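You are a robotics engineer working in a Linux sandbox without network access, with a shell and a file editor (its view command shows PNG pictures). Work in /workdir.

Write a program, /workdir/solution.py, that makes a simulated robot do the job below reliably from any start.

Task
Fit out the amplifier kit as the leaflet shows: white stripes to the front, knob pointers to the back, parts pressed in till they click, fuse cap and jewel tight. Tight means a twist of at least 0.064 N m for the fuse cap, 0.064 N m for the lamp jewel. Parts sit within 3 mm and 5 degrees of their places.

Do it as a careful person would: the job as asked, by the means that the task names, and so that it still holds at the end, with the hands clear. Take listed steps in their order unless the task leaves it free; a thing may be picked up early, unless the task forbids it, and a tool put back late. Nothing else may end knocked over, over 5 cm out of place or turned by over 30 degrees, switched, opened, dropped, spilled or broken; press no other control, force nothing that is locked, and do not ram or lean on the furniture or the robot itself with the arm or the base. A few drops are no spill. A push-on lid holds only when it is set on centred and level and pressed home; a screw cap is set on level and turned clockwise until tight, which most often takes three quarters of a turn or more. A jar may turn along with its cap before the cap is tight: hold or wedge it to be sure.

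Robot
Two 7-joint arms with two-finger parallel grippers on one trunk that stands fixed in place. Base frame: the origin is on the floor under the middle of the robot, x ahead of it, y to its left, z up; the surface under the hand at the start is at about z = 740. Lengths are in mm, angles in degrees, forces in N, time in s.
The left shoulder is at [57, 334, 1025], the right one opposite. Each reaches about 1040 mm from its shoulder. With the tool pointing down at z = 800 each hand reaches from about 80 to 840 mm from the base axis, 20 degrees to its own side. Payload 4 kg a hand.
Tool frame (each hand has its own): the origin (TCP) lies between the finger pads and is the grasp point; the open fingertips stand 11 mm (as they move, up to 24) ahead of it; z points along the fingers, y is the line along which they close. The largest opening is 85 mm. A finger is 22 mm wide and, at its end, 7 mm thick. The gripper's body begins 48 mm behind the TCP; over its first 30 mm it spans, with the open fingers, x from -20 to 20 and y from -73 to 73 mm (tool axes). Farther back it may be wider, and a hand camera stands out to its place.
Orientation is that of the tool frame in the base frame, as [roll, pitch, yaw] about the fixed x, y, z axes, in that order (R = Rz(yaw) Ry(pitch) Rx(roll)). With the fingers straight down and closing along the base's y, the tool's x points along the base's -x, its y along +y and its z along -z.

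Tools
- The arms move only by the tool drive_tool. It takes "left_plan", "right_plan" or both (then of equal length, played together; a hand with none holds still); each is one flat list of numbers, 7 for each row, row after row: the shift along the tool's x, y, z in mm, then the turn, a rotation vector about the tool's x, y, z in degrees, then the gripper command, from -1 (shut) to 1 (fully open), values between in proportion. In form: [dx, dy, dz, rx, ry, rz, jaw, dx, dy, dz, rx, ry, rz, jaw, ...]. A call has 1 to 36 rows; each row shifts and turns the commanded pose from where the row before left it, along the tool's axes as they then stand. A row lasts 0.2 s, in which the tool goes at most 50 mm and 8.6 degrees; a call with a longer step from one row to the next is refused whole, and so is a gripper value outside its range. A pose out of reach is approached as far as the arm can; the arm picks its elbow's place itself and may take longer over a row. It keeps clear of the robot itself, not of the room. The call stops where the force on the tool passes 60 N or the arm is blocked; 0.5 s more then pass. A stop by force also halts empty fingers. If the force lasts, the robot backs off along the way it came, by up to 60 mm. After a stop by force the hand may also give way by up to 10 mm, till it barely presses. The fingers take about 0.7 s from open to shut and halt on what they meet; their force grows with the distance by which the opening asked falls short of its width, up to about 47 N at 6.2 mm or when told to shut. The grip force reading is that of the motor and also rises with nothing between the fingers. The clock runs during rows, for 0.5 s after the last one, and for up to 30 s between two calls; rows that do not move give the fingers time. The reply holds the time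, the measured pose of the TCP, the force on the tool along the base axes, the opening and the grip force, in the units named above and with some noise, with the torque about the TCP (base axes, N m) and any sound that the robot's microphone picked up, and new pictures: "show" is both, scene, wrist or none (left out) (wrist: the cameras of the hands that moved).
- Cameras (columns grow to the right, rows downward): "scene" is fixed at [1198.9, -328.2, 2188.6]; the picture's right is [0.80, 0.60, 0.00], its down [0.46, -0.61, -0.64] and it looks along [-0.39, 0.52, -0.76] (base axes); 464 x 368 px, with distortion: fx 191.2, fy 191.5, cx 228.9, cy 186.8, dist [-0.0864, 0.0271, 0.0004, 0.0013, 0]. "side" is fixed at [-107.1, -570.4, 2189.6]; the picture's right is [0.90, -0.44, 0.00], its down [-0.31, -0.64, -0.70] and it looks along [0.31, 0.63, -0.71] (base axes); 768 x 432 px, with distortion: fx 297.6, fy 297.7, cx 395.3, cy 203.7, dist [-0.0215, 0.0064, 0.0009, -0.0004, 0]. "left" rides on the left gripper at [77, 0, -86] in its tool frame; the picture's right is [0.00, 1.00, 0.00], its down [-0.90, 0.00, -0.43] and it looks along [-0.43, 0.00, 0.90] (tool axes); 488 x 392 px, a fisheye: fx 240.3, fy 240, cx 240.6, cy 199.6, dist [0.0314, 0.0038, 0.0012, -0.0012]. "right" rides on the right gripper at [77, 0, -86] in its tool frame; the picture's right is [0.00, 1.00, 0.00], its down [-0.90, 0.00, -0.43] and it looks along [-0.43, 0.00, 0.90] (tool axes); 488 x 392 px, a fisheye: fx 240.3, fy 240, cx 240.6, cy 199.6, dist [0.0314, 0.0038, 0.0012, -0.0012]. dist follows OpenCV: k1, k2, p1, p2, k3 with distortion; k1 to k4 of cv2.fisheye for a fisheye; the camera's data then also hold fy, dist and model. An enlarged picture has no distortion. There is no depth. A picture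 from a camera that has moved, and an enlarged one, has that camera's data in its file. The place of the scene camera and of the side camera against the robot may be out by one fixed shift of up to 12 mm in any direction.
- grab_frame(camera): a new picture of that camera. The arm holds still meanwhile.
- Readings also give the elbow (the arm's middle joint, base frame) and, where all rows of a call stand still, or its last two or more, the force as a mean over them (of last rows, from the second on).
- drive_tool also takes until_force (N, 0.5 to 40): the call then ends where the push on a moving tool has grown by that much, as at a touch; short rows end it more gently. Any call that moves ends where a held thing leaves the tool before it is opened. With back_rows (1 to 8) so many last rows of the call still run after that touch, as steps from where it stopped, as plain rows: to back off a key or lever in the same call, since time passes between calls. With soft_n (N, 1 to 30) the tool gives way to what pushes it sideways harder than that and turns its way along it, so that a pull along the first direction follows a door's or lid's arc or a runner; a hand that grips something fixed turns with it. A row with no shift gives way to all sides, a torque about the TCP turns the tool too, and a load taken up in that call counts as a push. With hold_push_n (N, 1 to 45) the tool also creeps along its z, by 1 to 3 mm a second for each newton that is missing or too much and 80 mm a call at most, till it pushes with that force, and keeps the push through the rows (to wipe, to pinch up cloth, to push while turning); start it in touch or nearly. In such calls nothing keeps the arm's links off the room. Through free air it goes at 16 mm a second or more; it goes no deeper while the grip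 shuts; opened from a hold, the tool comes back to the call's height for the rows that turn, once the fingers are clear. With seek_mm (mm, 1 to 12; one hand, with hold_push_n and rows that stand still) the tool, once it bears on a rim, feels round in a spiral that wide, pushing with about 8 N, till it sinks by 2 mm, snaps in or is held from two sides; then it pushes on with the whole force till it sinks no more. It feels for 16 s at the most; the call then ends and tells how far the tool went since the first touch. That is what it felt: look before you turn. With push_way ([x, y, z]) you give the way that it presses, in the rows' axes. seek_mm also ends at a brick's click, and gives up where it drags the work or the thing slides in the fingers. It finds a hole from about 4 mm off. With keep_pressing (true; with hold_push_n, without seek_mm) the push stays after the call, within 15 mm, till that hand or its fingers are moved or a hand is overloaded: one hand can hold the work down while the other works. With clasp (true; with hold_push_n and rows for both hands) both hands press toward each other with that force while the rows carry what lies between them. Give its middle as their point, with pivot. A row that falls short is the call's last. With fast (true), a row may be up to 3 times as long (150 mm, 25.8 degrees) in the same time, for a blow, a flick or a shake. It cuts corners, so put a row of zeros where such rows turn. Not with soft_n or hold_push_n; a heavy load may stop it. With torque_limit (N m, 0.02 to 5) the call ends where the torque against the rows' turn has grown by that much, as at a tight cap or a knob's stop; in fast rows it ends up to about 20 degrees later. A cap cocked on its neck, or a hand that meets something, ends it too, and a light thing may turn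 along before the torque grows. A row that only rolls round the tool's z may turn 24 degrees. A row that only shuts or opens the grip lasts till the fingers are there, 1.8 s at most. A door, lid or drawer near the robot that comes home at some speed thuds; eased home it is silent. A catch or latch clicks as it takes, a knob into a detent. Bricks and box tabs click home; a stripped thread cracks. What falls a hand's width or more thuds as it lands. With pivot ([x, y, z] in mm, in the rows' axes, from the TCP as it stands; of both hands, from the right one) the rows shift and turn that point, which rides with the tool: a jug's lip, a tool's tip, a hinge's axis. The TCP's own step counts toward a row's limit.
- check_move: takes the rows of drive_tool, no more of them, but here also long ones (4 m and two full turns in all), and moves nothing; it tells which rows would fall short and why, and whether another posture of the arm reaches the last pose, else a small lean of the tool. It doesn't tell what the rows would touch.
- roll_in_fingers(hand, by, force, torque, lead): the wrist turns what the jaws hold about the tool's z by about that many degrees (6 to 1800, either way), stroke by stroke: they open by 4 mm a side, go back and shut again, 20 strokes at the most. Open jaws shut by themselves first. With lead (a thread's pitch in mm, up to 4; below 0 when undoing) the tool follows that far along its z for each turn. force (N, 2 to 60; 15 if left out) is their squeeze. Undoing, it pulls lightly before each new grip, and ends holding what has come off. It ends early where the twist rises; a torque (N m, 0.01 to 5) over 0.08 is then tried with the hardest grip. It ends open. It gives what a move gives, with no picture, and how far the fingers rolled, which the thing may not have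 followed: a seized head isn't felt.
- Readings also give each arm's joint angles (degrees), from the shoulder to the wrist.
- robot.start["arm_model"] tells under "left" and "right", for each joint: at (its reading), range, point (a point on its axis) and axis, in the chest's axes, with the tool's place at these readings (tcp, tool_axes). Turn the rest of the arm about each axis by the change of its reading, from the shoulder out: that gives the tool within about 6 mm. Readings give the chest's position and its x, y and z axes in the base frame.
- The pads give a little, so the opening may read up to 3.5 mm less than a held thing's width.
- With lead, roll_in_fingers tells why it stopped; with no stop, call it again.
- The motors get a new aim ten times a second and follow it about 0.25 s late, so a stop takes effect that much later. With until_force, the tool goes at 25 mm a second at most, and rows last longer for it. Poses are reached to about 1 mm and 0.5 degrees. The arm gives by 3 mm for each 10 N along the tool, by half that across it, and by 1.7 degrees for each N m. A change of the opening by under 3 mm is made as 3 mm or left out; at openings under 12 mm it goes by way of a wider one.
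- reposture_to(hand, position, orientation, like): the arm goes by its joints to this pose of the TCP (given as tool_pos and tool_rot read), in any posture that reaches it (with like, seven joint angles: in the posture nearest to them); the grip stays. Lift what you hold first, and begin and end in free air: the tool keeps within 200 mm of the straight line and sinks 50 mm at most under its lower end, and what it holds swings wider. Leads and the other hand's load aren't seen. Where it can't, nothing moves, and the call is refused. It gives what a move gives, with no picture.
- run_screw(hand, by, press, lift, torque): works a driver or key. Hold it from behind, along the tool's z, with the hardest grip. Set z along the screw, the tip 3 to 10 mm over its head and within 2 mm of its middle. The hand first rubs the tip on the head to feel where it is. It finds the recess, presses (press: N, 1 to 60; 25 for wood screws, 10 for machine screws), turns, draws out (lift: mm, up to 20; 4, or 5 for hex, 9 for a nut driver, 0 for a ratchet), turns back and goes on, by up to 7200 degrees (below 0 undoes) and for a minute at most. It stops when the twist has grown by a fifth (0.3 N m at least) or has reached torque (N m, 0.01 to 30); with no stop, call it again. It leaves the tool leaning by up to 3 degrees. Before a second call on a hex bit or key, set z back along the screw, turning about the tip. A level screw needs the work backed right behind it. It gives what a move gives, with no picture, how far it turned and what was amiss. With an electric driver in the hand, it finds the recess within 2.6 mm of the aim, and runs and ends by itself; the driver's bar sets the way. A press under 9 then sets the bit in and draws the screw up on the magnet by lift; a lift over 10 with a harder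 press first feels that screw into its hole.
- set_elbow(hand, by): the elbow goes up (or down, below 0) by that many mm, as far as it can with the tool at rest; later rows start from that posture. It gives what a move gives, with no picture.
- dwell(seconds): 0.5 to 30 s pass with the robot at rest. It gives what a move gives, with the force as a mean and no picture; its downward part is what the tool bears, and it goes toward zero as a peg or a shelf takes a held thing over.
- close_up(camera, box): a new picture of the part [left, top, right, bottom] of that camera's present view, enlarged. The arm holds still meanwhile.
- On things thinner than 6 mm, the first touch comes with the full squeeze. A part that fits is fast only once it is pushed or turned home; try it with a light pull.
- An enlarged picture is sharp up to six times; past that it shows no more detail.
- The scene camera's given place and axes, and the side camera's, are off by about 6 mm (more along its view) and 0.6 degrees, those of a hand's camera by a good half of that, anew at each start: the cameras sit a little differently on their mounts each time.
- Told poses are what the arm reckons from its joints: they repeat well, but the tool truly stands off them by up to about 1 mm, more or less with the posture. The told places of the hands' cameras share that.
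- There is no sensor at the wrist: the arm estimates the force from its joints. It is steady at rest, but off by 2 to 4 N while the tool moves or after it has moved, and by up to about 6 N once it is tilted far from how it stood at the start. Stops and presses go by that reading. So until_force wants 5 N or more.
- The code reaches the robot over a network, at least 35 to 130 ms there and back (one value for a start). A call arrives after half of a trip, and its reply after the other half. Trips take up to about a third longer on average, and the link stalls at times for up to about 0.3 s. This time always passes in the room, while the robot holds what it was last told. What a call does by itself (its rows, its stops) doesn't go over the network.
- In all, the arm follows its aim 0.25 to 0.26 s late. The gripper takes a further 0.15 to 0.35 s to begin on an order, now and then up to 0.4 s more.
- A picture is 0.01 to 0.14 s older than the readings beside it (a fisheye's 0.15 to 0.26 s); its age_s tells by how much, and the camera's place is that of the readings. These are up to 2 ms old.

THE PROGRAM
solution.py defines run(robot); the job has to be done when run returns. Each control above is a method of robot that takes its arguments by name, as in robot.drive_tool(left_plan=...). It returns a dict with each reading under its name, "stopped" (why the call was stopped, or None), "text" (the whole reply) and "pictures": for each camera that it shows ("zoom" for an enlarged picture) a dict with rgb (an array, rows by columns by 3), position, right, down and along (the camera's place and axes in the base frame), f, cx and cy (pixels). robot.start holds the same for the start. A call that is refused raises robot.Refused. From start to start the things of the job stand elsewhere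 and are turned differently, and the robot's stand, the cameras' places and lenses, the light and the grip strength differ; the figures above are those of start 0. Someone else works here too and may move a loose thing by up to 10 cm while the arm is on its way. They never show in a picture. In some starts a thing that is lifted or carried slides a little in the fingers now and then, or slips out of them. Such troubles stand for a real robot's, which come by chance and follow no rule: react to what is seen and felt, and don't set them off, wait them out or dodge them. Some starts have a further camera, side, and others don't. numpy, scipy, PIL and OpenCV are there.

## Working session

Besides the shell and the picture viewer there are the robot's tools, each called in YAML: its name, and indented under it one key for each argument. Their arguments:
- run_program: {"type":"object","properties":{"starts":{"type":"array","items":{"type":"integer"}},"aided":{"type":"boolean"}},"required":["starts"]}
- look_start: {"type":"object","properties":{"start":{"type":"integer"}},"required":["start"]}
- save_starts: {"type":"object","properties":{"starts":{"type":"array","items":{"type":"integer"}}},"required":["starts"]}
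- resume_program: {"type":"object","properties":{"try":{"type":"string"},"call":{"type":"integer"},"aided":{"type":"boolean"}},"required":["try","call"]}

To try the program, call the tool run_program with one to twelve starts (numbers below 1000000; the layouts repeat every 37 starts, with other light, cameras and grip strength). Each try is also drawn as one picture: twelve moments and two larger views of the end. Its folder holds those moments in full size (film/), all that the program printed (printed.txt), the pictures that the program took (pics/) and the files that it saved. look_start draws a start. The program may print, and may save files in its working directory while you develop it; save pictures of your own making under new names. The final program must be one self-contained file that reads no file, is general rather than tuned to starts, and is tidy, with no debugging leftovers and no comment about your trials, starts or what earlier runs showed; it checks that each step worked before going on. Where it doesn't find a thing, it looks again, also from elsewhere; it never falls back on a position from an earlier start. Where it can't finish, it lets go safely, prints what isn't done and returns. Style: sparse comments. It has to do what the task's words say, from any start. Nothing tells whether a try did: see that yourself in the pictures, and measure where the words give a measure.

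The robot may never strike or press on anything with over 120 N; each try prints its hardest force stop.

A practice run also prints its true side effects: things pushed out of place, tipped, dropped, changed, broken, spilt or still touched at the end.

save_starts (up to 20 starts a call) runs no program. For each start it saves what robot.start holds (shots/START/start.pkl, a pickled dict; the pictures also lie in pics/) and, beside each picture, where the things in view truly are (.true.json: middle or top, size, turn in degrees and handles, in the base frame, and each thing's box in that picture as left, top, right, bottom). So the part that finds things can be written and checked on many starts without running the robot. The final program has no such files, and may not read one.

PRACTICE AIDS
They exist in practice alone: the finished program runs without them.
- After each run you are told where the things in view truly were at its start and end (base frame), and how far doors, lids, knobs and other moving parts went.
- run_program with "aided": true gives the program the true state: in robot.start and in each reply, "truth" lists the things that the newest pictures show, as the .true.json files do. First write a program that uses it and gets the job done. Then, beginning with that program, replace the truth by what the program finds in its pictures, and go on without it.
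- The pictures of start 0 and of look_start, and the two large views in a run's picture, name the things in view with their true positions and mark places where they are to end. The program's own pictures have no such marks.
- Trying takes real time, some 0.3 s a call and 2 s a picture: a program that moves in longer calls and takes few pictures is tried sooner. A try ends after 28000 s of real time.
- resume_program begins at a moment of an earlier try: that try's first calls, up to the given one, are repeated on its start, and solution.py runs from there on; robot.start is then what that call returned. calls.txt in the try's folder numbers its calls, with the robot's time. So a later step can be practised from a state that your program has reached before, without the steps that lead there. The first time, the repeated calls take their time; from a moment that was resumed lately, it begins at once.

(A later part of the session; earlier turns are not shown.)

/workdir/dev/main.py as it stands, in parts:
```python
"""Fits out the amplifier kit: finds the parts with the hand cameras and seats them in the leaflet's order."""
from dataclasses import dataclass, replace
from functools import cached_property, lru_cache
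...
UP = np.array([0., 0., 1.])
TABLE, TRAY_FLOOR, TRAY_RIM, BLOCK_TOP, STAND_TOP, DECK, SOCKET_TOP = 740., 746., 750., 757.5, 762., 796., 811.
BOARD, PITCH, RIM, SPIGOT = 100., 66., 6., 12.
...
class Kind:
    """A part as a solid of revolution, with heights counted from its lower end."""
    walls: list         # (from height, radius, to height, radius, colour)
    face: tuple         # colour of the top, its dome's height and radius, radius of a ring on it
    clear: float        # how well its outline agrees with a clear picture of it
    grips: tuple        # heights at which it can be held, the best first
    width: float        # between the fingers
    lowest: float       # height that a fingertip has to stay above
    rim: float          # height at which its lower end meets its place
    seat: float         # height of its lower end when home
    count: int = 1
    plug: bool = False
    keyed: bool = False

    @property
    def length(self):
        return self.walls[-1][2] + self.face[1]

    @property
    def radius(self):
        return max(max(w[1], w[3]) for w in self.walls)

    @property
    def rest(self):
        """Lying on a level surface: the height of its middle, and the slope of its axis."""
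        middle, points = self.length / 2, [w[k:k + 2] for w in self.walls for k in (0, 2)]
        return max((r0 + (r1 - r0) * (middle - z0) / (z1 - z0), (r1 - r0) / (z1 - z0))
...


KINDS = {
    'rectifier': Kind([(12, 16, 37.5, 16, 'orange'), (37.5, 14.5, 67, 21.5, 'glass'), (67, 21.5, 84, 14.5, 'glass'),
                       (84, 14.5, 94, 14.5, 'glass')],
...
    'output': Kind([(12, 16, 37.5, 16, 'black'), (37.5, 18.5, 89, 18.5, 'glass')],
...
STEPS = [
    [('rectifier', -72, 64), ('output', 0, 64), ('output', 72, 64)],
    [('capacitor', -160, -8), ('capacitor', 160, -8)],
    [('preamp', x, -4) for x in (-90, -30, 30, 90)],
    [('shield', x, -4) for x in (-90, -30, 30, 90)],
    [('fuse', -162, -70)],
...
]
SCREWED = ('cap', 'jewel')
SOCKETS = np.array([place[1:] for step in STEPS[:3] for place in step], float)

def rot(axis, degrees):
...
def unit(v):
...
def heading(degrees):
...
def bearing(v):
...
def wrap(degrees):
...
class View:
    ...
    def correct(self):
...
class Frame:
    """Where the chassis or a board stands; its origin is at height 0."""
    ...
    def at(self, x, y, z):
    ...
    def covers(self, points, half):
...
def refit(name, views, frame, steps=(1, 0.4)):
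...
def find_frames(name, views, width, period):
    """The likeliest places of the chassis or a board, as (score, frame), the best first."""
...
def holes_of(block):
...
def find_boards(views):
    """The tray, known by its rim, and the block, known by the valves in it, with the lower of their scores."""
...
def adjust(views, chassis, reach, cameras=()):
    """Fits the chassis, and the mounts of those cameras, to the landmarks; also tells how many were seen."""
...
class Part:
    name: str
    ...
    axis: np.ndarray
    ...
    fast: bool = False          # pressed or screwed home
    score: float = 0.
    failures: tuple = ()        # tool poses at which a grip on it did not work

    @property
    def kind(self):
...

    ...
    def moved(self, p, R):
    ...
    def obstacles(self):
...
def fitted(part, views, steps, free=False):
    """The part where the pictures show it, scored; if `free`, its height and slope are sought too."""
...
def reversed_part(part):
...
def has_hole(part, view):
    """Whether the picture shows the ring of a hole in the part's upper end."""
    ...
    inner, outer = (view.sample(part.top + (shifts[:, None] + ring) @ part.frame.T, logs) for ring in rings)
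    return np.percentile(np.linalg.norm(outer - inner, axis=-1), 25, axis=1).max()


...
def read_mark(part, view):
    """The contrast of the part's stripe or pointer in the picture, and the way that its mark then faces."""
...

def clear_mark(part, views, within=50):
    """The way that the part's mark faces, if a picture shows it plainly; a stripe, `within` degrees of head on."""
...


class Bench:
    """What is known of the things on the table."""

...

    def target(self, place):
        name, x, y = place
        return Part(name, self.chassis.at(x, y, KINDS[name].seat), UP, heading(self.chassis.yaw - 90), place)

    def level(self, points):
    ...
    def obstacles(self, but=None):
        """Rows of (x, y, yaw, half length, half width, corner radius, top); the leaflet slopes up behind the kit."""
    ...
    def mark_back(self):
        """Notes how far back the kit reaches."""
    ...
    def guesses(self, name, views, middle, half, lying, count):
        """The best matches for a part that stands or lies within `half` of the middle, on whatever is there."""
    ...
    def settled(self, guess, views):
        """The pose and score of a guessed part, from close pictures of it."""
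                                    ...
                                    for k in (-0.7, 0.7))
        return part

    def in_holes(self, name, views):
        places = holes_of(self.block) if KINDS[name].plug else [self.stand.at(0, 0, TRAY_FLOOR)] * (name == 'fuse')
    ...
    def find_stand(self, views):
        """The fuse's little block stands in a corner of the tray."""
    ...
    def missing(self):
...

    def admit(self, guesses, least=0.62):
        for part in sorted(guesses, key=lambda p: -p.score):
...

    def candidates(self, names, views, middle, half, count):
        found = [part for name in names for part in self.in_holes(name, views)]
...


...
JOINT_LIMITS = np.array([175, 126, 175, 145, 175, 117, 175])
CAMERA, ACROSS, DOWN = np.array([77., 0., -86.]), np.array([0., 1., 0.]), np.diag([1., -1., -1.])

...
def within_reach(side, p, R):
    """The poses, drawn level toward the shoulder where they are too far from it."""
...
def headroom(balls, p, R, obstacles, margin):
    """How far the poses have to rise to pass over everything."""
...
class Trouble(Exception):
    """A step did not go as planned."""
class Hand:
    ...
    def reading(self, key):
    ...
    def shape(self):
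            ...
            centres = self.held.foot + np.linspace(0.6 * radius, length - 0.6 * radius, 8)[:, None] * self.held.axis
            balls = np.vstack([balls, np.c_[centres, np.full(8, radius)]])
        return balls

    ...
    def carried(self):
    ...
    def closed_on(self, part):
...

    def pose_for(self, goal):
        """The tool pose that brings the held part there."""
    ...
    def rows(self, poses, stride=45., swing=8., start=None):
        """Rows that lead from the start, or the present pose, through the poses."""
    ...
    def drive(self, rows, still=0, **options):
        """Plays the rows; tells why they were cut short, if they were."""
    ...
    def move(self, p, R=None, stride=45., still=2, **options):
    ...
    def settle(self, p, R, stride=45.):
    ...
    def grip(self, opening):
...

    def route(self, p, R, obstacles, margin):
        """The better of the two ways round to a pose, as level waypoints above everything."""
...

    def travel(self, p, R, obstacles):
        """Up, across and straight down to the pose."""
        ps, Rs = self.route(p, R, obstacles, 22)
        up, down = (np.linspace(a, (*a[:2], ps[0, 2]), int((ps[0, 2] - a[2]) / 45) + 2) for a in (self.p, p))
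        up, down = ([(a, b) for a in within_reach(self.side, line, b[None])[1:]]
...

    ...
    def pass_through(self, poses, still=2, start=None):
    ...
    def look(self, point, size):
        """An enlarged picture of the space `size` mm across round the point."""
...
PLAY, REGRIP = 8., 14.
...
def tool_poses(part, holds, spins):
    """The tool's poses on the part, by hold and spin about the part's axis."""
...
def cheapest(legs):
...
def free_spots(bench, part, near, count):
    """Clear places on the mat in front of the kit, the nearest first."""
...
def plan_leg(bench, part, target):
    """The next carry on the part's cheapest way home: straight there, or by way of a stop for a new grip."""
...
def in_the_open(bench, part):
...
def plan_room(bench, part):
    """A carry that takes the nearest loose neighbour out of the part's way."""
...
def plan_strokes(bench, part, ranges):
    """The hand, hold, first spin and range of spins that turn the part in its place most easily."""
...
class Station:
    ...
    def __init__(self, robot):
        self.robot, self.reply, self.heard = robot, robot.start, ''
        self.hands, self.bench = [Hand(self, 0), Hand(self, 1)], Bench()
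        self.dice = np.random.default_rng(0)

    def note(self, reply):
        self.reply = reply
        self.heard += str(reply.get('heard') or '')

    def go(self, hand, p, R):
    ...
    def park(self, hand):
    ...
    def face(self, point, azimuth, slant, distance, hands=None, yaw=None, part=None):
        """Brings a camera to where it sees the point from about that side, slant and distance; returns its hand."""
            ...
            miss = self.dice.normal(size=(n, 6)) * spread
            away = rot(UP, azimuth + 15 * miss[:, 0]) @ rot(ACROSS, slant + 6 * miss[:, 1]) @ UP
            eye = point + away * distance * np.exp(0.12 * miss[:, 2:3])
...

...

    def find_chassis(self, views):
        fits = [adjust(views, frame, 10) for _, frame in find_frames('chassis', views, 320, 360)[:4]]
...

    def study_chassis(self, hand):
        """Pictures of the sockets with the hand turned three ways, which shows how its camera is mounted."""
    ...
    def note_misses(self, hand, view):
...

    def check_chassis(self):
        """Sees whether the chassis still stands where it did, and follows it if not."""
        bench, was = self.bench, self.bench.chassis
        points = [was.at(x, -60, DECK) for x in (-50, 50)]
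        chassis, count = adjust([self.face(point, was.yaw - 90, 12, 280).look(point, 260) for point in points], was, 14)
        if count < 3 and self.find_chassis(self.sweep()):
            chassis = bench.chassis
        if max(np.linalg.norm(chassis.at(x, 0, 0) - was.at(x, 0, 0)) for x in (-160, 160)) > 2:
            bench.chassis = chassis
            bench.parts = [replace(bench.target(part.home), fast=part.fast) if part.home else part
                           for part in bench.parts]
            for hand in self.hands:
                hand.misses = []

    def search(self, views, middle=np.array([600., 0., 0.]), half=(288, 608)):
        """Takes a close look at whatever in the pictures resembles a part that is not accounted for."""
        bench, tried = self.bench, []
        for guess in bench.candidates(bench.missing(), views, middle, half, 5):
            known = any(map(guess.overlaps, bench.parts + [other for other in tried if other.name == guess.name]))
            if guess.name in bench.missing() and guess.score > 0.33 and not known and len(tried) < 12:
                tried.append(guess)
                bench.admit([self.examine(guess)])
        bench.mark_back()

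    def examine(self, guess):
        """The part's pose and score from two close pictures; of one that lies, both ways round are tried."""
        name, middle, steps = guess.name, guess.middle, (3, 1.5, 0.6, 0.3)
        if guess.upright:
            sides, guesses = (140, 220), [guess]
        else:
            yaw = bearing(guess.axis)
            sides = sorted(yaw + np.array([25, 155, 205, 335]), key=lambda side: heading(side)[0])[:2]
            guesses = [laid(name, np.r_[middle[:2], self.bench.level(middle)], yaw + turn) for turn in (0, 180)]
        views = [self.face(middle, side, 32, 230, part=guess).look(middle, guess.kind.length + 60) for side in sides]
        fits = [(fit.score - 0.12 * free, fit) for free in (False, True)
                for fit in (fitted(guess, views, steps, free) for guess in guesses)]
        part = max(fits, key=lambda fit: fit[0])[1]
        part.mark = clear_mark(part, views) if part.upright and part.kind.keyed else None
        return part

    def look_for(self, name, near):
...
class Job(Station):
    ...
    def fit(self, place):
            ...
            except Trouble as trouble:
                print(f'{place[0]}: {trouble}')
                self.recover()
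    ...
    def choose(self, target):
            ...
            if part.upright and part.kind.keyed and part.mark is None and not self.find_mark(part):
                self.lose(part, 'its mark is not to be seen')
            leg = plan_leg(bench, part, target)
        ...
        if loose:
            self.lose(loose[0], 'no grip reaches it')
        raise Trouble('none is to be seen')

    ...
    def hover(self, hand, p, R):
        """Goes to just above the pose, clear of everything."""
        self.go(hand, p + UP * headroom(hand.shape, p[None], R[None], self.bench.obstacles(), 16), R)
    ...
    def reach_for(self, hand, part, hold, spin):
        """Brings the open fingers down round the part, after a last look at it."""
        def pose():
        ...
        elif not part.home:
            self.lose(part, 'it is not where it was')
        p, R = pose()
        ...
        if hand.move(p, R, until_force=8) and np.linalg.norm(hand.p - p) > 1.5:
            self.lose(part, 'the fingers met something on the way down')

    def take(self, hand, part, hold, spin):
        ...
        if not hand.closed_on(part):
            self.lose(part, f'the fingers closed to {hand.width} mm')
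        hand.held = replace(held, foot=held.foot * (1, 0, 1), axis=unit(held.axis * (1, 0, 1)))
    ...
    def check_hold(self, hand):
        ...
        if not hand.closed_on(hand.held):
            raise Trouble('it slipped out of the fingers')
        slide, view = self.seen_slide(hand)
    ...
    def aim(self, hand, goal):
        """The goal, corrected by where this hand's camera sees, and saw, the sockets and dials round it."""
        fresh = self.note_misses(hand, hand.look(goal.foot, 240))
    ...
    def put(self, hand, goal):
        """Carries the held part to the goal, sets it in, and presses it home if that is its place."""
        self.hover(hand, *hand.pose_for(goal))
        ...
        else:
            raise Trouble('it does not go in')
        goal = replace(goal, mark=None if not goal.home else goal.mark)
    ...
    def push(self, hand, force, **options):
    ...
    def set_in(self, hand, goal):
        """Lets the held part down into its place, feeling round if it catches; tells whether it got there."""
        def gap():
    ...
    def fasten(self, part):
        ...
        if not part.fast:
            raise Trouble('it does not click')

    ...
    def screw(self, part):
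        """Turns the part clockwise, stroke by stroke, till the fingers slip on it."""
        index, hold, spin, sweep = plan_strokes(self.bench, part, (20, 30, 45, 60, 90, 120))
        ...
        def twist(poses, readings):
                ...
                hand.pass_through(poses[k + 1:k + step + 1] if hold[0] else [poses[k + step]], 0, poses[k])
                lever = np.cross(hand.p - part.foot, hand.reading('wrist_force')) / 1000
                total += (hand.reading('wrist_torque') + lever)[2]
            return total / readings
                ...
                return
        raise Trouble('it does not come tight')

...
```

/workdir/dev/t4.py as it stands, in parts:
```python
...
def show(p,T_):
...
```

```bash
cd /workdir
python - <<'EOF'
s=open('/workdir/src/c_find.py').read()
s=s.replace('''    return np.percentile(np.linalg.norm(outer - inner, axis=-1), 25, axis=1).max()
''','''    return np.percentile(np.linalg.norm(outer - inner, axis=-1), 25, axis=1).max() > 0.22
''')
a=s.index('def clear_mark'); b=s.index('class Bench:')
s=s[:a]+'''def marks_seen(part, views):
    """Plain readings of the part's mark, as (degrees by which a stripe was seen from aside, mark), the best first."""
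    readings = [(view, *read_mark(part, view)) for view in views]
    return sorted(((abs(wrap(bearing(mark) - bearing(view.eye - part.foot))) if part.kind.plug else -contrast, mark)
                   for view, contrast, mark in readings if contrast > (0.28 if part.kind.plug else 0.18)),
                  key=lambda reading: reading[0])


def clear_mark(part, views, within):
    return next((mark for aside, mark in marks_seen(part, views) if aside < within), None)


'''+s[b:]
s=s.replace("    score: float = 0.\n    failures","    score: float = 0.           # how well pictures bore its pose out; 0 while that is in doubt\n    failures")
s=s.replace("""        return Part(name, self.chassis.at(x, y, KINDS[name].seat), UP, heading(self.chassis.yaw - 90), place)
""","""        return Part(name, self.chassis.at(x, y, KINDS[name].seat), UP, heading(self.chassis.yaw - 90), place, score=1)

    def follow(self, name, frame, least):
        \"\"\"Takes the chassis or a board, with what is on it, to be at the frame if that is `least` or more away.\"\"\"
        was, half = getattr(self, name), (200, 100) if name == 'chassis' else BOARD
        turn = wrap(frame.yaw - was.yaw) if name == 'chassis' else (frame.yaw - was.yaw + 45) % 90 - 45
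        R = rot(UP, turn)
        shift = frame.origin - R @ was.origin
        if np.linalg.norm(frame.origin - was.origin) + abs(turn) * 2 < least:
            return False
        for part in self.parts:
            if was.covers(part.middle, half):
                part.foot, part.axis = shift + R @ part.foot, R @ part.axis
                part.mark = None if part.mark is None else R @ part.mark
        if name == 'tray':
            self.stand = Frame(shift + R @ self.stand.origin, self.stand.yaw + turn)
        setattr(self, name, Frame(frame.origin, was.yaw + turn))
        return True
""")
a=s.index('    def admit(self'); b=s.index('    def candidates')
s=s[:a]+'''    def admit(self, guesses, least):
        for part in sorted(guesses, key=lambda p: -p.score):
            if part.score >= least and part.name in self.missing() and not any(map(part.overlaps, self.parts)):
                part.home = next((place for place in PLACES if place[0] == part.name and part.upright
                                  and np.linalg.norm(part.foot - self.target(place).foot) < 6), None)
                part.fast = part.fast and bool(part.home)
                self.parts.append(part)

'''+s[b:]
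s=s.replace("""        return Part(name, self.chassis""","""        return Part(name, self.chassis""")
s=s.replace("""        return part

    def in_holes""","""        return replace(part, mark=None, failures=guess.failures)

    def in_holes""")
open('/workdir/src/c_find.py','w').write(s)

s=open('/workdir/src/a_base.py').read()
s=s.replace("SCREWED = ('cap', 'jewel')\n","PLACES = [place for step in STEPS for place in step]\nSCREWED, COVERS = ('cap', 'jewel'), {'shield': 'preamp', 'cap': 'fuse'}\n")
s=s.replace('''    @property
    def rest(self):''','''    @property
    def clicks(self):
        return self.keyed or self.seat < self.rim - 14 < self.radius + 780

    @property
    def rest(self):''') if 0 else s
open('/workdir/src/a_base.py','w').write(s)

s=open('/workdir/src/d_arm.py').read()
s=s.replace("""            balls = np.vstack([balls, np.c_[centres, np.full(8, radius)]])
""","""            centres = np.vstack([centres, centres[::7] + (0, 0, SLIDE)])
            balls = np.vstack([balls, np.c_[centres, np.full(10, radius)]])
""")
s=s.replace("CAMERA, ACROSS, DOWN =","SLIDE = 18.    # how far a held part may have slid along the fingers\nCAMERA, ACROSS, DOWN =")
s=s.replace("""        return -3.5 < self.width - part.kind.width < 2.5
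""","""        return 2 * min(wall[1] for wall in part.kind.walls) - 3.5 < self.width < 2 * part.kind.radius + 2.5
""")
s=s.replace('''    def route(self''','''    def push(self, force, **options):
        """Presses straight down with that force; the push stays till a lighter one eases it."""
        self.drive([], 8, hold_push_n=force, push_way=(-UP @ self.R).tolist(), **options)

    def touch_down(self, p, R, stride):
        return self.move(p, R, stride, 0, until_force=8)

    def is_caught(self):
        """Whether the held part is hemmed in from both sides."""
        across, ends = self.R[:, 1], []
        for step in (4, -8, 4):
            self.drive([np.r_[step * ACROSS, 0, 0, 0]], 2)
            ends.append(self.p @ across)
        return ends[0] - ends[1] < 5

    def rise(self, obstacles):
        """Draws slowly straight up till the hand and its load are clear of everything."""
        for _ in range(3):
            p, R = self.p[None], self.R[None]
            lift = headroom(self.shape, p, R, obstacles, 16)
            line = within_reach(self.side, np.linspace(p[0], p[0] + lift * UP, int(lift / 15) + 2), R)
            if lift > 4:
                self.pass_through([(point, R[0]) for point in line[1:]])

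    def route(self''')
s=s.replace('''        """Up, across and straight down to the pose."""
''','''        """Up, across and straight down to the pose."""
        self.rise(obstacles)
''')
open('/workdir/src/d_arm.py','w').write(s)

s=open('/workdir/src/f_eyes.py').read()
s=s.replace("""        self.robot, self.reply, self.heard = robot, robot.start, ''
""","""        self.robot, self.reply = robot, robot.start
        self.clicked = False        # a snap was heard, and no pop since
""")
s=s.replace("""        self.reply = reply
        self.heard += str(reply.get('heard') or '')
""","""        self.reply, heard = reply, str(reply.get('heard'))
        if 'snap' in heard or 'pop' in heard:
            self.clicked = heard.rfind('snap') > heard.rfind('pop')
""")
s=s.replace("azimuth + 15 * miss[:, 0]","azimuth + 11 * miss[:, 0]")
a=s.index('    def find_chassis'); b=s.index('    def study_chassis')
s=s[:a]+'''    def find_kit(self):
        """Wide pictures, with the chassis, the block and the tray that they show."""
        for _ in range(3):
            views = self.sweep()
            score, block, tray = find_boards(views)
            fits = [adjust(views, frame, 10) for _, frame in find_frames('chassis', views, 320, 360)[:4]]
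            chassis, count = max(fits, key=lambda fit: fit[1])
            if count >= 4 and score > 0.45:
                return views, chassis, block, tray
        raise Trouble('the kit is not to be seen')

    def survey(self):
        """Finds the chassis, the boards and the parts, and learns how the cameras are mounted."""
        bench = self.bench
        wide, bench.chassis, bench.block, bench.tray = self.find_kit()
        bench.mark_back()
        bench.parts = [Part('rectifier', hole, UP) for frame in (bench.block, bench.tray) for hole in holes_of(frame)]
        sockets, near = {}, {}
        for hand in self.hands[::-1]:
            sockets[hand] = self.study_chassis(hand)
            name = max(('block', 'tray'), key=lambda name: getattr(bench, name).origin[1] * hand.side)
            middle = getattr(bench, name).at(0, 0, 770)
            near[name] = [self.face(middle, side, 22, 270, [hand]).look(middle, 270) for side in (140, 220)]
        for reach in (8, 3):
            bench.chassis, _ = adjust(sum(sockets.values(), wide), bench.chassis, reach, [h.camera for h in self.hands])
        for view in near['block'] + near['tray']:
            view.correct()
        for hand, views in sockets.items():
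            for view in views:
                self.note_misses(hand, view)

        bench.block, bench.tray = (refit(name, near[name], getattr(bench, name))[1] for name in ('block', 'tray'))
        bench.parts = []
        bench.find_stand(near['tray'])
        bench.admit([part for name in KINDS if KINDS[name].plug for part in bench.in_holes(name, near['block'])]
                    + bench.in_holes('fuse', near['tray']), 0.62)
        bench.admit([part for name in bench.missing() if not KINDS[name].plug
                     for part in bench.guesses(name, near['tray'], bench.tray.origin, 96, False, 6)], 0.72)
        for part in bench.parts:
            if part.kind.keyed:
                part.mark = clear_mark(part, near['block' if part.kind.plug else 'tray'], 45)
        self.search(wide + near['block'] + near['tray'])

'''+s[b:]
a=s.index('    def check_chassis')
s=s[:a]+'''    def check_chassis(self):
        """Sees whether the chassis still stands where it did, and follows it if not."""
        was = self.bench.chassis
        points = [was.at(x, -60, DECK) for x in (-50, 50)]
        chassis, count = adjust([self.face(point, was.yaw - 90, 12, 280).look(point, 260) for point in points], was, 14)
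        if count < 3:
            self.check_kit()
        elif self.bench.follow('chassis', chassis, 2.5):
            for hand in self.hands:
                hand.misses = []

    def check_kit(self):
        """Wide pictures; follows the chassis and the boards if these show them elsewhere."""
        views, *frames = self.find_kit()
        for name, frame in zip(('chassis', 'block', 'tray'), frames):
            self.bench.follow(name, frame, 6)
        return views

    def search(self, views, middle=np.array([600., 0., 0.]), half=(288, 608)):
        """Takes a close look at whatever in the pictures resembles a missing part; returns all that it made of them."""
        bench, tried, found = self.bench, [], []
        for guess in bench.candidates(bench.missing(), views, middle, half, 5):
            known = any(map(guess.overlaps, bench.parts + [other for other in tried if other.name == guess.name]))
            if guess.name in bench.missing() and guess.score > 0.33 and not known and len(tried) < 12:
                tried.append(guess)
                with suppress(Trouble):
                    found.append(self.examine(guess))
                    bench.admit(found[-1:], 0.85)
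        bench.mark_back()
        return found

    def examine(self, guess):
        """The part's pose and score from two close pictures."""
        middle, sides = guess.middle, (140, 220)
        if abs(guess.axis[2]) < 0.9:
            sides = sorted(bearing(guess.axis) + np.array([25, 155, 205, 335]), key=lambda side: heading(side)[0])[:2]
        views = [self.face(middle, side, 32, 230, part=guess).look(middle, guess.kind.length + 60) for side in sides]
        part = self.bench.settled(guess, views)
        if part.name in COVERS and part.score > 0.6:
            return self.right_way_round(part, views)
        if part.upright and part.kind.keyed:
            part.mark = clear_mark(part, views, 25)
        return part

    def right_way_round(self, part, views):
        """The shield has a hole in its top and the cap in its lower end: turns the part's pose to agree."""
        def facing(pair):
            return unit(pair[1].eye - pair[0].top) @ pair[0].axis
        ends = sorted((part, reversed_part(part)), key=lambda end: end.axis[0])
        for end in ends:
            if max(map(facing, product(ends, views))) < 0.4:
                views = views + [self.face(end.top, bearing(end.axis), 48, 200, part=part).look(end.top, 90)]
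        end, view = max(product(ends, views), key=facing)
        return end if has_hole(end, view) == (part.name == 'shield') else reversed_part(end)

    def look_for(self, name, near):
        """Searches round the point for a part that has gone, then the whole table."""
        near = np.r_[np.clip(near[:2], (300, -600), (780, 600)), TABLE]
        found = self.search([self.face(near, side, 15, 310).look(near, 380) for side in (120, 240)], near, 144)
        if name in self.bench.missing():
            found += self.search(self.check_kit())
        self.bench.admit([part for part in found if part.name == name], 0.62)

    def find_mark(self, part):
        """Looks at an upright part from one side after another till its mark shows squarely."""
        first = self.bench.chassis.yaw - 90 if part.home else 180
        point, slant = (part.foot + 20 * UP, 38) if part.kind.plug else (part.top, 22)
        seen = []
        for turn in (0, 70, -70, 140, -140):
            side = bearing(seen[0][1]) if seen else first + turn
            view = self.face(point, side, slant, 210, part=part).look(part.middle, part.kind.length + 30)
            if fitted(part, [view], (1.2, 0.6, 0.3)).score > 0.45:
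                seen = sorted(seen + marks_seen(part, [view]), key=lambda reading: reading[0])
            if seen and (seen[0][0] < 20 or len(seen) == 3):
                break
        part.mark = seen[0][1] if seen else None
'''
open('/workdir/src/f_eyes.py','w').write(s)
s=open('/workdir/src/a_base.py').read()
s=s.replace("from dataclasses","from contextlib import suppress\nfrom dataclasses")
open('/workdir/src/a_base.py','w').write(s)
EOF
cat > src/g_job.py <<'EOF'


# ---------------------------------------------------------------- the job

class Job(Station):
    def __init__(self, robot):
        super().__init__(robot)
        self.astray = {}            # where parts that have gone were last seen, by name
        self.source = None          # the held part as it was before it was taken

    def fit(self, place):
        """Brings a part to that place, makes it fast and checks its mark; tells whether that worked."""
        troubles, troubled, twists = 0, False, 0
        for _ in range(30):
            try:
                if troubled:
                    self.recover()
                troubled, target = False, self.bench.target(place)
                part = next((part for part in self.bench.parts if part.home == place), None)
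                if not part:
                    self.fetch(target)
                elif not part.score or part.kind.keyed and part.mark is None:
                    self.inspect(part)
                elif part.fast and abs(self.turn_wanted(part)) < (2.5 if twists < 3 else 4.5):
                    return True
                elif troubles > 6 or twists > 5:
                    break
                elif part.name in SCREWED:
                    self.screw(part)
                else:
                    twists += part.fast
                    self.fasten(part)
            except (Trouble, self.robot.Refused) as trouble:
                print(f'{place[0]}: {trouble}')
                troubles, troubled = troubles + 1, True
                if troubles > 7:
                    break
        self.let_go()
        return False

    def turn_wanted(self, part):
        return wrap(self.bench.chassis.yaw - 90 - bearing(part.mark)) if part.kind.keyed else 0

    def inspect(self, part):
        """Looks at a part whose pose is in doubt or whose mark is not known."""
        if part.score:
            self.find_mark(part)
            if part.mark is None:
                self.doubt(part, 'its mark is not to be seen')
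            return
        seen = self.examine(part)
        self.bench.parts.remove(part)
        self.bench.admit([seen], 0.62 if np.linalg.norm(seen.middle - part.middle) < 4 else 0.85)
        if seen not in self.bench.parts:
            self.astray[part.name] = part.middle

    def doubt(self, part, why, *failures):
        part.score, part.failures = 0, part.failures + failures
        raise Trouble(why)

    def fetch(self, target):
        """Does the next thing that brings a loose part nearer to the target."""
        bench, name = self.bench, target.name
        loose = [part for part in bench.parts if part.name == name and not part.home]
        unsure = [part for part in bench.parts if not part.score and not part.home]
        unsure += [part for part in loose if part.upright and part.kind.keyed and part.mark is None]
        if unsure:
            return self.inspect(unsure[0])
        if self.astray:
            return self.look_for(*self.astray.popitem())
        if not loose:
            self.look_for(name, (bench.block if target.kind.plug else bench.tray).origin)
            if not any(part.name == name and not part.home for part in bench.parts):
                raise Trouble('none is to be seen')
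            return None
        leg = cheapest(plan_leg(bench, part, target) for part in loose if part.upright)
        for part in sorted(loose, key=lambda part: not in_the_open(bench, part)):
            if leg.cost > 8 * REGRIP and not part.upright:
                leg = cheapest([leg, plan_leg(bench, part, target)])
        for part in loose:
            if leg.cost > 10 * REGRIP:
                leg = cheapest([leg, replace(room := plan_room(bench, part), cost=room.cost + 8 * REGRIP)])
        if not leg.part:
            self.doubt(loose[0], 'no grip reaches it')
        return self.drag(leg) if leg.dragged else self.carry(leg)

    def hover(self, hand, p, R):
        """Goes to just above the pose, clear of everything."""
        self.go(hand, p + UP * headroom(hand.shape, p[None], R[None], self.bench.obstacles(), 16), R)

    def reach_for(self, hand, part, hold, spin):
        """Brings the open fingers down round the part, after a last look at it."""
        def pose():
            return tuple(x[0, 0] for x in tool_poses(part, hold[None], [spin]))
        hand.opening = part.kind.width + PLAY
        try:
            self.hover(hand, *pose())
        except Trouble as trouble:
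            self.doubt(part, str(trouble), pose())
        fit = fitted(part, [hand.look(part.middle, part.kind.length + 40)], (1.2, 0.6, 0.3, 0.15))
        if fit.score > 0.5 and np.linalg.norm(fit.middle - part.middle) < (2 if part.home else 5):
            part.foot, part.axis = fit.foot, fit.axis
        elif not part.home:
            self.doubt(part, 'it is not where it was', pose())
        p, R = pose()
        entry = p - R[:, 2] * (0 if part.upright else hold[1] + 6)
        hand.settle(np.r_[entry[:2], hand.p[2]], R)
        stopped = hand.drive(hand.rows([(entry, R), (p, R)]), 2, until_force=8)
        if stopped and np.linalg.norm(hand.p - p) < 12:
            hand.move(p, R, 3, until_force=8)
        if np.linalg.norm(hand.p - p) > 1.5:
            self.doubt(part, 'the fingers met something on the way down', pose())

    def take(self, hand, part, hold, spin):
        self.reach_for(hand, part, hold, spin)
        held = part.moved(-hand.p @ hand.R, hand.R.T)
        hand.grip(0)
        if not hand.closed_on(part):
            self.doubt(part, f'the fingers closed to {hand.width} mm', (hand.p, hand.R))
        hand.held = replace(held, foot=held.foot * (1, 0, 1), axis=unit(held.axis * (1, 0, 1)))
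        self.bench.parts.remove(part)
        self.source = part

    def release(self, hand, part):
        """Leaves the part where it is."""
        self.bench.parts.append(part)
        hand.held = None
        hand.grip(max(hand.width, part.kind.width) + PLAY)
        hand.rise(self.bench.obstacles())

    def carry(self, leg):
        hand = self.hands[leg.hand]
        self.take(hand, leg.part, leg.hold, leg.spin)
        self.source.failures += ((hand.p, hand.R),)
        self.put(hand, leg.goal)

    def drag(self, leg):
        """Slides a lying part a little way, between fingers that only just close on it."""
        hand, part, shift = self.hands[leg.hand], leg.part, leg.goal.foot - leg.part.foot
        self.reach_for(hand, part, leg.hold, leg.spin)
        hand.grip(part.kind.width - 2.5)
        start = hand.p
        hand.move(start + shift + 0.5 * UP, stride=5, until_force=12)
        self.bench.parts.remove(part)
        self.release(hand, replace(part, foot=part.foot + (hand.p - start) * (1, 1, 0), score=0,
                                   failures=part.failures + ((start, hand.R),)))

    def check_hold(self, hand):
        """Follows the held part's mark, where the camera sees it, in case it has turned in the fingers."""
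        part = hand.carried
        if not hand.closed_on(part):
            raise Trouble('it slipped out of the fingers')
        if part.kind.keyed and part.upright and self.source.upright:
            mark = clear_mark(part, [hand.look(part.middle, part.kind.length + 40)], 28)
            if mark is not None and mark @ part.mark > 0.9:
                hand.held.mark = mark @ hand.R

    def aim(self, hand, goal):
        """The goal, corrected by where this hand's camera sees, and saw, the sockets and dials round it."""
        fresh = self.note_misses(hand, hand.look(goal.foot, 240))
        if not hand.misses:
            return goal
        points, misses = np.array(hand.misses).transpose(1, 0, 2)
        weights = 0.8 ** np.arange(len(points))[::-1] / (1 + (np.linalg.norm(points - goal.foot, axis=1) / 60) ** 2)
        weights[:len(points) - fresh] *= 0.3
        return replace(goal, foot=goal.foot + weights @ misses / weights.sum())

    def put(self, hand, goal):
        """Carries the held part to the goal, sets it in, and presses it home if that is its place."""
        self.hover(hand, *hand.pose_for(goal))
        height, self.clicked = hand.p[2], False
        for spiral in (3, 6, 10):
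            self.check_hold(hand)
            aimed = self.aim(hand, goal) if goal.home else goal
            p, R = hand.pose_for(aimed)
            hand.settle(np.r_[p[:2], height], R)
            if self.set_in(hand, aimed, min(spiral, goal.kind.radius)):
                break
            hand.settle(np.r_[hand.p[:2], height], R, 10)
        else:
            raise Trouble('it does not go in')
        if goal.home and goal.name not in SCREWED + ('fuse',):
            self.check_hold(hand)
            self.press(hand, goal)
        else:
            in_hole = goal.upright and (goal.kind.plug or goal.name == 'fuse')
            self.release(hand, replace(goal, mark=None, fast=bool(goal.home) and goal.name == 'fuse',
                                       score=float(in_hole or bool(goal.home))))

    def set_in(self, hand, goal, spiral):
        """Lets the held part down into its place, feeling round if it catches; tells whether it got there."""
        def gap():
            return hand.carried.foot[2] - goal.foot[2]
        p, R = hand.pose_for(goal)
        if goal.home:
            depth = goal.kind.rim - goal.kind.seat
        else:
            depth = SPIGOT * (goal.upright and (goal.name == 'fuse' or goal.foot[2] < self.bench.level(goal.foot) - 6))
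        if not (hand.touch_down(p + (depth + 5) * UP, R, 45) and hand.is_pressing_on(gap)):
            hand.touch_down(p - 15 * UP, R, 2.5)
        if not hand.closed_on(goal):
            raise Trouble('it slipped out of the fingers')
        if gap() > depth + SLIDE + 6:
            return False
        if depth and not (gap() < 0.6 * depth and goal.name != 'fuse' or hand.is_caught()):
            first = gap()
            hand.push(10, seek_mm=spiral)
            hand.push(4)
            if not (first - gap() > 0.6 * depth and goal.name != 'fuse' or hand.is_caught()):
                return False
        hand.held.foot = hand.held.foot + (1 - gap()) * UP @ hand.R
        return True

    def press(self, hand, goal):
        """Turns the held part, which stands in its place, till its mark is true, and presses it till it clicks."""
        part = hand.carried
        if abs(self.turn_wanted(part)) > 1:
            R = rot(UP, self.turn_wanted(part))
            hand.move(part.foot + R @ (hand.p - part.foot), R @ hand.R)
        for force in (25, 35, 45, 45):
            if not self.clicked:
                hand.push(force)
        if not self.clicked:
            hand.drive([np.r_[-2.5 * UP @ hand.R, 0, 0, 0]] * 3, 2)
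        hand.push(5)
        if not self.clicked:
            raise Trouble('it does not click')
        goal = replace(goal, mark=None, score=1)
        self.release(hand, goal)
        goal.fast = self.clicked

    def fasten(self, part):
        """Takes hold of a part that stands in its place, to turn it true and press it home."""
        if part.name == 'fuse':
            part.fast = True
            return
        index, hold, spin, _ = plan_strokes(self.bench, part, [20])
        self.take(self.hands[index], part, hold, spin - 10)
        self.clicked = part.fast
        self.press(self.hands[index], self.bench.target(part.home))

    def screw(self, part):
        """Turns the part clockwise, stroke by stroke, till the fingers slip on it."""
        index, hold, spin, sweep = plan_strokes(self.bench, part, (20, 30, 45, 60, 90, 120))
        hand = self.hands[index]
        self.reach_for(hand, part, hold, spin)
        poses = list(zip(*(x[0] for x in tool_poses(part, hold[None], np.linspace(spin, spin - sweep, 7)))))

        def twist(poses, readings):
            total, step = 0, 6 // readings
            for k in range(0, 6, step):
                hand.pass_through(poses[k + 1:k + step + 1] if hold[0] else [poses[k + step]], 0, poses[k])
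                lever = np.cross(hand.p - part.foot, hand.reading('wrist_force')) / 1000
                total += (hand.reading('wrist_torque') + lever)[2]
            return total / readings
        tight = 0
        for stroke in range(int(1800 / sweep)):
            hand.grip(0)
            if not hand.closed_on(part):
                self.doubt(part, f'the fingers closed to {hand.width} mm')
            readings = 6 if tight else 2
            torque = twist(poses, readings)
            hand.grip(part.kind.width + PLAY)
            torque -= twist(poses[::-1], readings)
            self.log('stroke', part.name, stroke * sweep, sweep, hold[0], readings, round(torque, 2))
            tight = tight + 1 if torque > 0.15 else 0
            if tight == 2:
                part.fast = True
                return
        self.doubt(part, 'it does not come tight')

    def let_go(self):
        """Puts back what a hand still holds, or else sets it down on the mat, and draws the open hands up."""
        for hand in self.hands:
            with suppress(Trouble, self.robot.Refused):
                if hand.opening == 0:
                    hand.drive([], 4)
                if hand.held and hand.closed_on(hand.held) and not self.source.home:
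                    self.put(hand, self.source)
                    self.bench.parts[-1].mark = None
            with suppress(Trouble, self.robot.Refused):
                if hand.held and hand.closed_on(hand.held) and not self.source.home:
                    spot = free_spots(self.bench, None, np.r_[430, 300 * hand.side, TABLE], 1)[0]
                    self.hover(hand, hand.p + spot - hand.carried.middle, hand.R)
            with suppress(Trouble, self.robot.Refused):
                if hand.held and hand.closed_on(hand.held):
                    hand.touch_down(hand.p - 250 * UP, hand.R, 45)
                    self.release(hand, replace(hand.carried, mark=None, score=0, fast=False))
                elif hand.held:
                    self.astray[hand.held.name] = hand.carried.middle
                if hand.opening == 0:
                    hand.held = None
                    hand.grip(hand.width + PLAY)
                hand.rise(self.bench.obstacles())

    def recover(self):
        held = any(hand.held for hand in self.hands)
        self.let_go()
        if held and not self.astray:
            self.check_chassis()

    def log(self, *args):
        pass


def run(robot):
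    job, done = Job(robot), []
    try:
        job.survey()
        for name, x, y in PLACES:
            if (name not in COVERS or (COVERS[name], x, y) in done) and job.fit((name, x, y)):
                done.append((name, x, y))
    except (Trouble, robot.Refused) as trouble:
        print(trouble)
    finally:
        job.let_go()
        for hand in job.hands:
            with suppress(Trouble, robot.Refused):
                job.park(hand)
    for name, x, y in PLACES:
        if (name, x, y) not in done:
            print(f'Not done: the {name} at {x}, {y} mm on the chassis')
EOF
python - <<'EOF'
s=open('/workdir/src/g_job.py').read()
s=s.replace("""        if not (hand.touch_down(p + (depth + 5) * UP, R, 45) and hand.is_pressing_on(gap)):
            hand.touch_down(p - 15 * UP, R, 2.5)
""","""        hand.touch_down(p + (depth + 5) * UP, R, 45)
        hand.touch_down(p - 15 * UP, R, 2.5)
""")
open('/workdir/src/g_job.py','w').write(s)
EOF
dev/build.sh h_log.py; cat dev/fake.py; python -m pyflakes dev/main.py 2>&1 | head
```

```text
import numpy as np, pickle
from scipy.spatial.transform import Rotation
class Fake:
    class Refused(Exception): pass
    def __init__(s,n):
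        s.start=pickle.load(open(f'/workdir/shots/{n}/start.pkl','rb')); s.r=dict(s.start); s.rows=0
    def drive_tool(s,**k):
        r=dict(s.r)
        for h in ('left','right'):
            if h+'_plan' in k:
                p=np.array(r[h+'_tool_pos']); R=Rotation.from_euler('xyz',r[h+'_tool_rot'],degrees=True).as_matrix()
                rows=np.reshape(k[h+'_plan'],(-1,7)); assert len(rows)<=36; s.rows+=len(rows)
                for w in rows:
                    assert np.linalg.norm(w[:3])<=50 and (np.linalg.norm(w[3:6])<=8.6), w
                    p=p+R@w[:3]; R=R@Rotation.from_rotvec(w[3:6],degrees=True).as_matrix()
                r[h+'_tool_pos']=p; r[h+'_tool_rot']=Rotation.from_matrix(R).as_euler('xyz',degrees=True); r[h+'_grip_width']=(w[6]+1)*42.5
        r['stopped']=None; s.r=r; return r
    def check_move(s,**k):
        assert all(len(v)<=36*7 for v in k.values()); return {'text':'every row is in reach'}
    def close_up(s,camera,box): print(camera,box,np.round(s.r[camera+'_tool_pos']),np.round(s.r[camera+'_tool_rot']),s.rows); return {'pictures':{'zoom':s.start['pictures'][camera]}}
python3.13: No module named pyflakes
```

```bash
cd /workdir; ls; ls src dev; wc -l src/*; cat dev/build.sh; cat src/a_base.py
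```

```text
dev
pics
runs
shots
solution.py
src
start0
dev:
a.png
b.png
ba.pkl
ba.py
ba2.py
build.sh
cam.py
cases.pkl
draw.py
ds.py
ev.py
f1.pkl
f2.pkl
fake.py
h_log.py
h_resume.py
h_survey.py
head.py
hw.pkl
lay.py
laysum.sh
lib0.py
main.py
map.py
mk.pkl
mk.py
mon.sh
mont.py
reach.py
rows.pkl
summ.py
sv.py
t1.py
t10.py
t11.py
t12.py
t13.py
t14.py
t15.py
t16.py
t17.py
t18.py
t19.py
t2.py
t20.py
t21.py
t22.py
t3.py
t4.py
t5.py
t6.py
t7.py
t8.py
t9.py
tr.py
truth.py
x_a.py

src:
a_base.py
b_vision.py
c_find.py
d_arm.py
e_plan.py
f_eyes.py
g_job.py
  109 src/a_base.py
  260 src/b_vision.py
  399 src/c_find.py
  290 src/d_arm.py
  174 src/e_plan.py
  199 src/f_eyes.py
  322 src/g_job.py
 1753 total
#!/bin/bash
cd /workdir; cat src/[a-y]_*.py > dev/main.py
if [ "$1" == "final" ]; then cp dev/main.py solution.py; else cat dev/main.py ${1:+dev/$1} > solution.py; fi
"""Fits out the amplifier kit: finds the parts with the hand cameras and seats them in the leaflet's order."""
from contextlib import suppress
from dataclasses import dataclass, replace
from functools import cached_property, lru_cache
from itertools import product

import cv2
import numpy as np
from scipy.optimize import least_squares
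from scipy.spatial.transform import Rotation
from scipy.stats import theilslopes

UP = np.array([0., 0., 1.])
TABLE, TRAY_FLOOR, TRAY_RIM, BLOCK_TOP, STAND_TOP, DECK, SOCKET_TOP = 740., 746., 750., 757.5, 762., 796., 811.
BOARD, PITCH, RIM, SPIGOT = 100., 66., 6., 12.


@dataclass
class Kind:
    """A part as a solid of revolution, with heights counted from its lower end."""
    walls: list         # (from height, radius, to height, radius, colour)
    face: tuple         # colour of the top, its dome's height and radius, radius of a ring on it
    clear: float        # how well its outline agrees with a clear picture of it
    grips: tuple        # heights at which it can be held, the best first
    width: float        # between the fingers
    lowest: float       # height that a fingertip has to stay above
    rim: float          # height at which its lower end meets its place
    seat: float         # height of its lower end when home
    count: int = 1
    plug: bool = False
    keyed: bool = False

    @property
    def length(self):
        return self.walls[-1][2] + self.face[1]

    @property
    def radius(self):
        return max(max(w[1], w[3]) for w in self.walls)

    @property
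    def rest(self):
        """Lying on a level surface: the height of its middle, and the slope of its axis."""
        middle, points = self.length / 2, [w[k:k + 2] for w in self.walls for k in (0, 2)]
        return max((r0 + (r1 - r0) * (middle - z0) / (z1 - z0), (r1 - r0) / (z1 - z0))
                   for (z0, r0), (z1, r1) in product(points, points) if z0 < middle < z1)


KINDS = {
    'rectifier': Kind([(12, 16, 37.5, 16, 'orange'), (37.5, 14.5, 67, 21.5, 'glass'), (67, 21.5, 84, 14.5, 'glass'),
                       (84, 14.5, 94, 14.5, 'glass')],
                      ('metal', 10, 14.2, 0), 0.47, (68, 75, 60, 30), 43, 40, 811, 797.8, 1, True, True),
    'output': Kind([(12, 16, 37.5, 16, 'black'), (37.5, 18.5, 89, 18.5, 'glass')],
                   ('metal', 9.5, 18, 0), 0.36, (70, 82, 55, 42), 37, 40, 811, 797.8, 2, True, True),
    'capacitor': Kind([(12, 16.5, 24, 16.5, 'black'), (24, 16.5, 74, 16.5, 'green')],
                      ('metal', 0, 0, 13), 0.45, (55, 66, 42, 30), 33, 26, 811, 797.8, 2, True, True),
    'preamp': Kind([(12, 14.5, 31.5, 14.5, 'red'), (31.5, 13.5, 63, 13.5, 'glass')],
                   ('metal', 9, 13, 0), 0.45, (50, 59, 42, 30), 27, 33, 811, 797.8, 4, True, True),
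    'shield': Kind([(0, 18.5, 80, 18.5, 'metal')], ('metal', 0, 0, 8), 0.5, (64, 72, 48, 32, 18), 37, 30, 811, 796, 4),
    'fuse': Kind([(0, 3.15, 6, 3.15, 'metal'), (6, 3, 26, 3, 'glass'), (26, 3.15, 32, 2.9, 'metal')],
                 ('metal', 0, 0, 0), 0.35, (27,), 6.3, 17.5, 812, 796),
    'cap': Kind([(0, 11.5, 35.5, 11.5, 'black')], ('black', 0, 0, 0), 0.45, (27, 18), 23, 12, 812, 799),
    'jewel': Kind([(0, 12, 14, 12, None)], ('red', 6, 9.5, 0), 0.6, (10,), 24, 1.5, 803, 799),
    'knob': Kind([(0, 13, 3, 13, 'cream'), (3, 9.7, 18, 9.7, 'cream')],
                 ('cream', 0, 0, 0), 0.55, (13,), 19.3, 3.8, 810, 798, 4, keyed=True),
}

# Places in the chassis frame (x along it, y to its back), grouped as the leaflet's steps.
STEPS = [
    [('rectifier', -72, 64), ('output', 0, 64), ('output', 72, 64)],
    [('capacitor', -160, -8), ('capacitor', 160, -8)],
    [('preamp', x, -4) for x in (-90, -30, 30, 90)],
    [('shield', x, -4) for x in (-90, -30, 30, 90)],
    [('fuse', -162, -70)],
    [('cap', -162, -70), ('jewel', 162, -70)],
    [('knob', x, -66) for x in (-90, -30, 30, 90)],
]
PLACES = [place for step in STEPS for place in step]
SCREWED, COVERS = ('cap', 'jewel'), {'shield': 'preamp', 'cap': 'fuse'}
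SOCKETS = np.array([place[1:] for step in STEPS[:3] for place in step], float)


def rot(axis, degrees):
    return Rotation.from_rotvec(np.multiply.outer(degrees, axis), degrees=True).as_matrix()


def unit(v):
    return v / (np.linalg.norm(v, axis=-1, keepdims=True) + 1e-9)


def heading(degrees):
    a = np.radians(degrees)
    return np.stack([np.cos(a), np.sin(a), 0 * a], -1)


def bearing(v):
    return np.degrees(np.arctan2(v[..., 1], v[..., 0]))


def wrap(degrees):
    return (degrees + 180) % 360 - 180


def grid(*axes):
    return np.stack(np.meshgrid(*axes, indexing='ij'), -1).reshape(-1, len(axes)).astype(float)


def ramp(x, zero, one):
    return np.clip((x - zero) / (one - zero), 0, 1)
```

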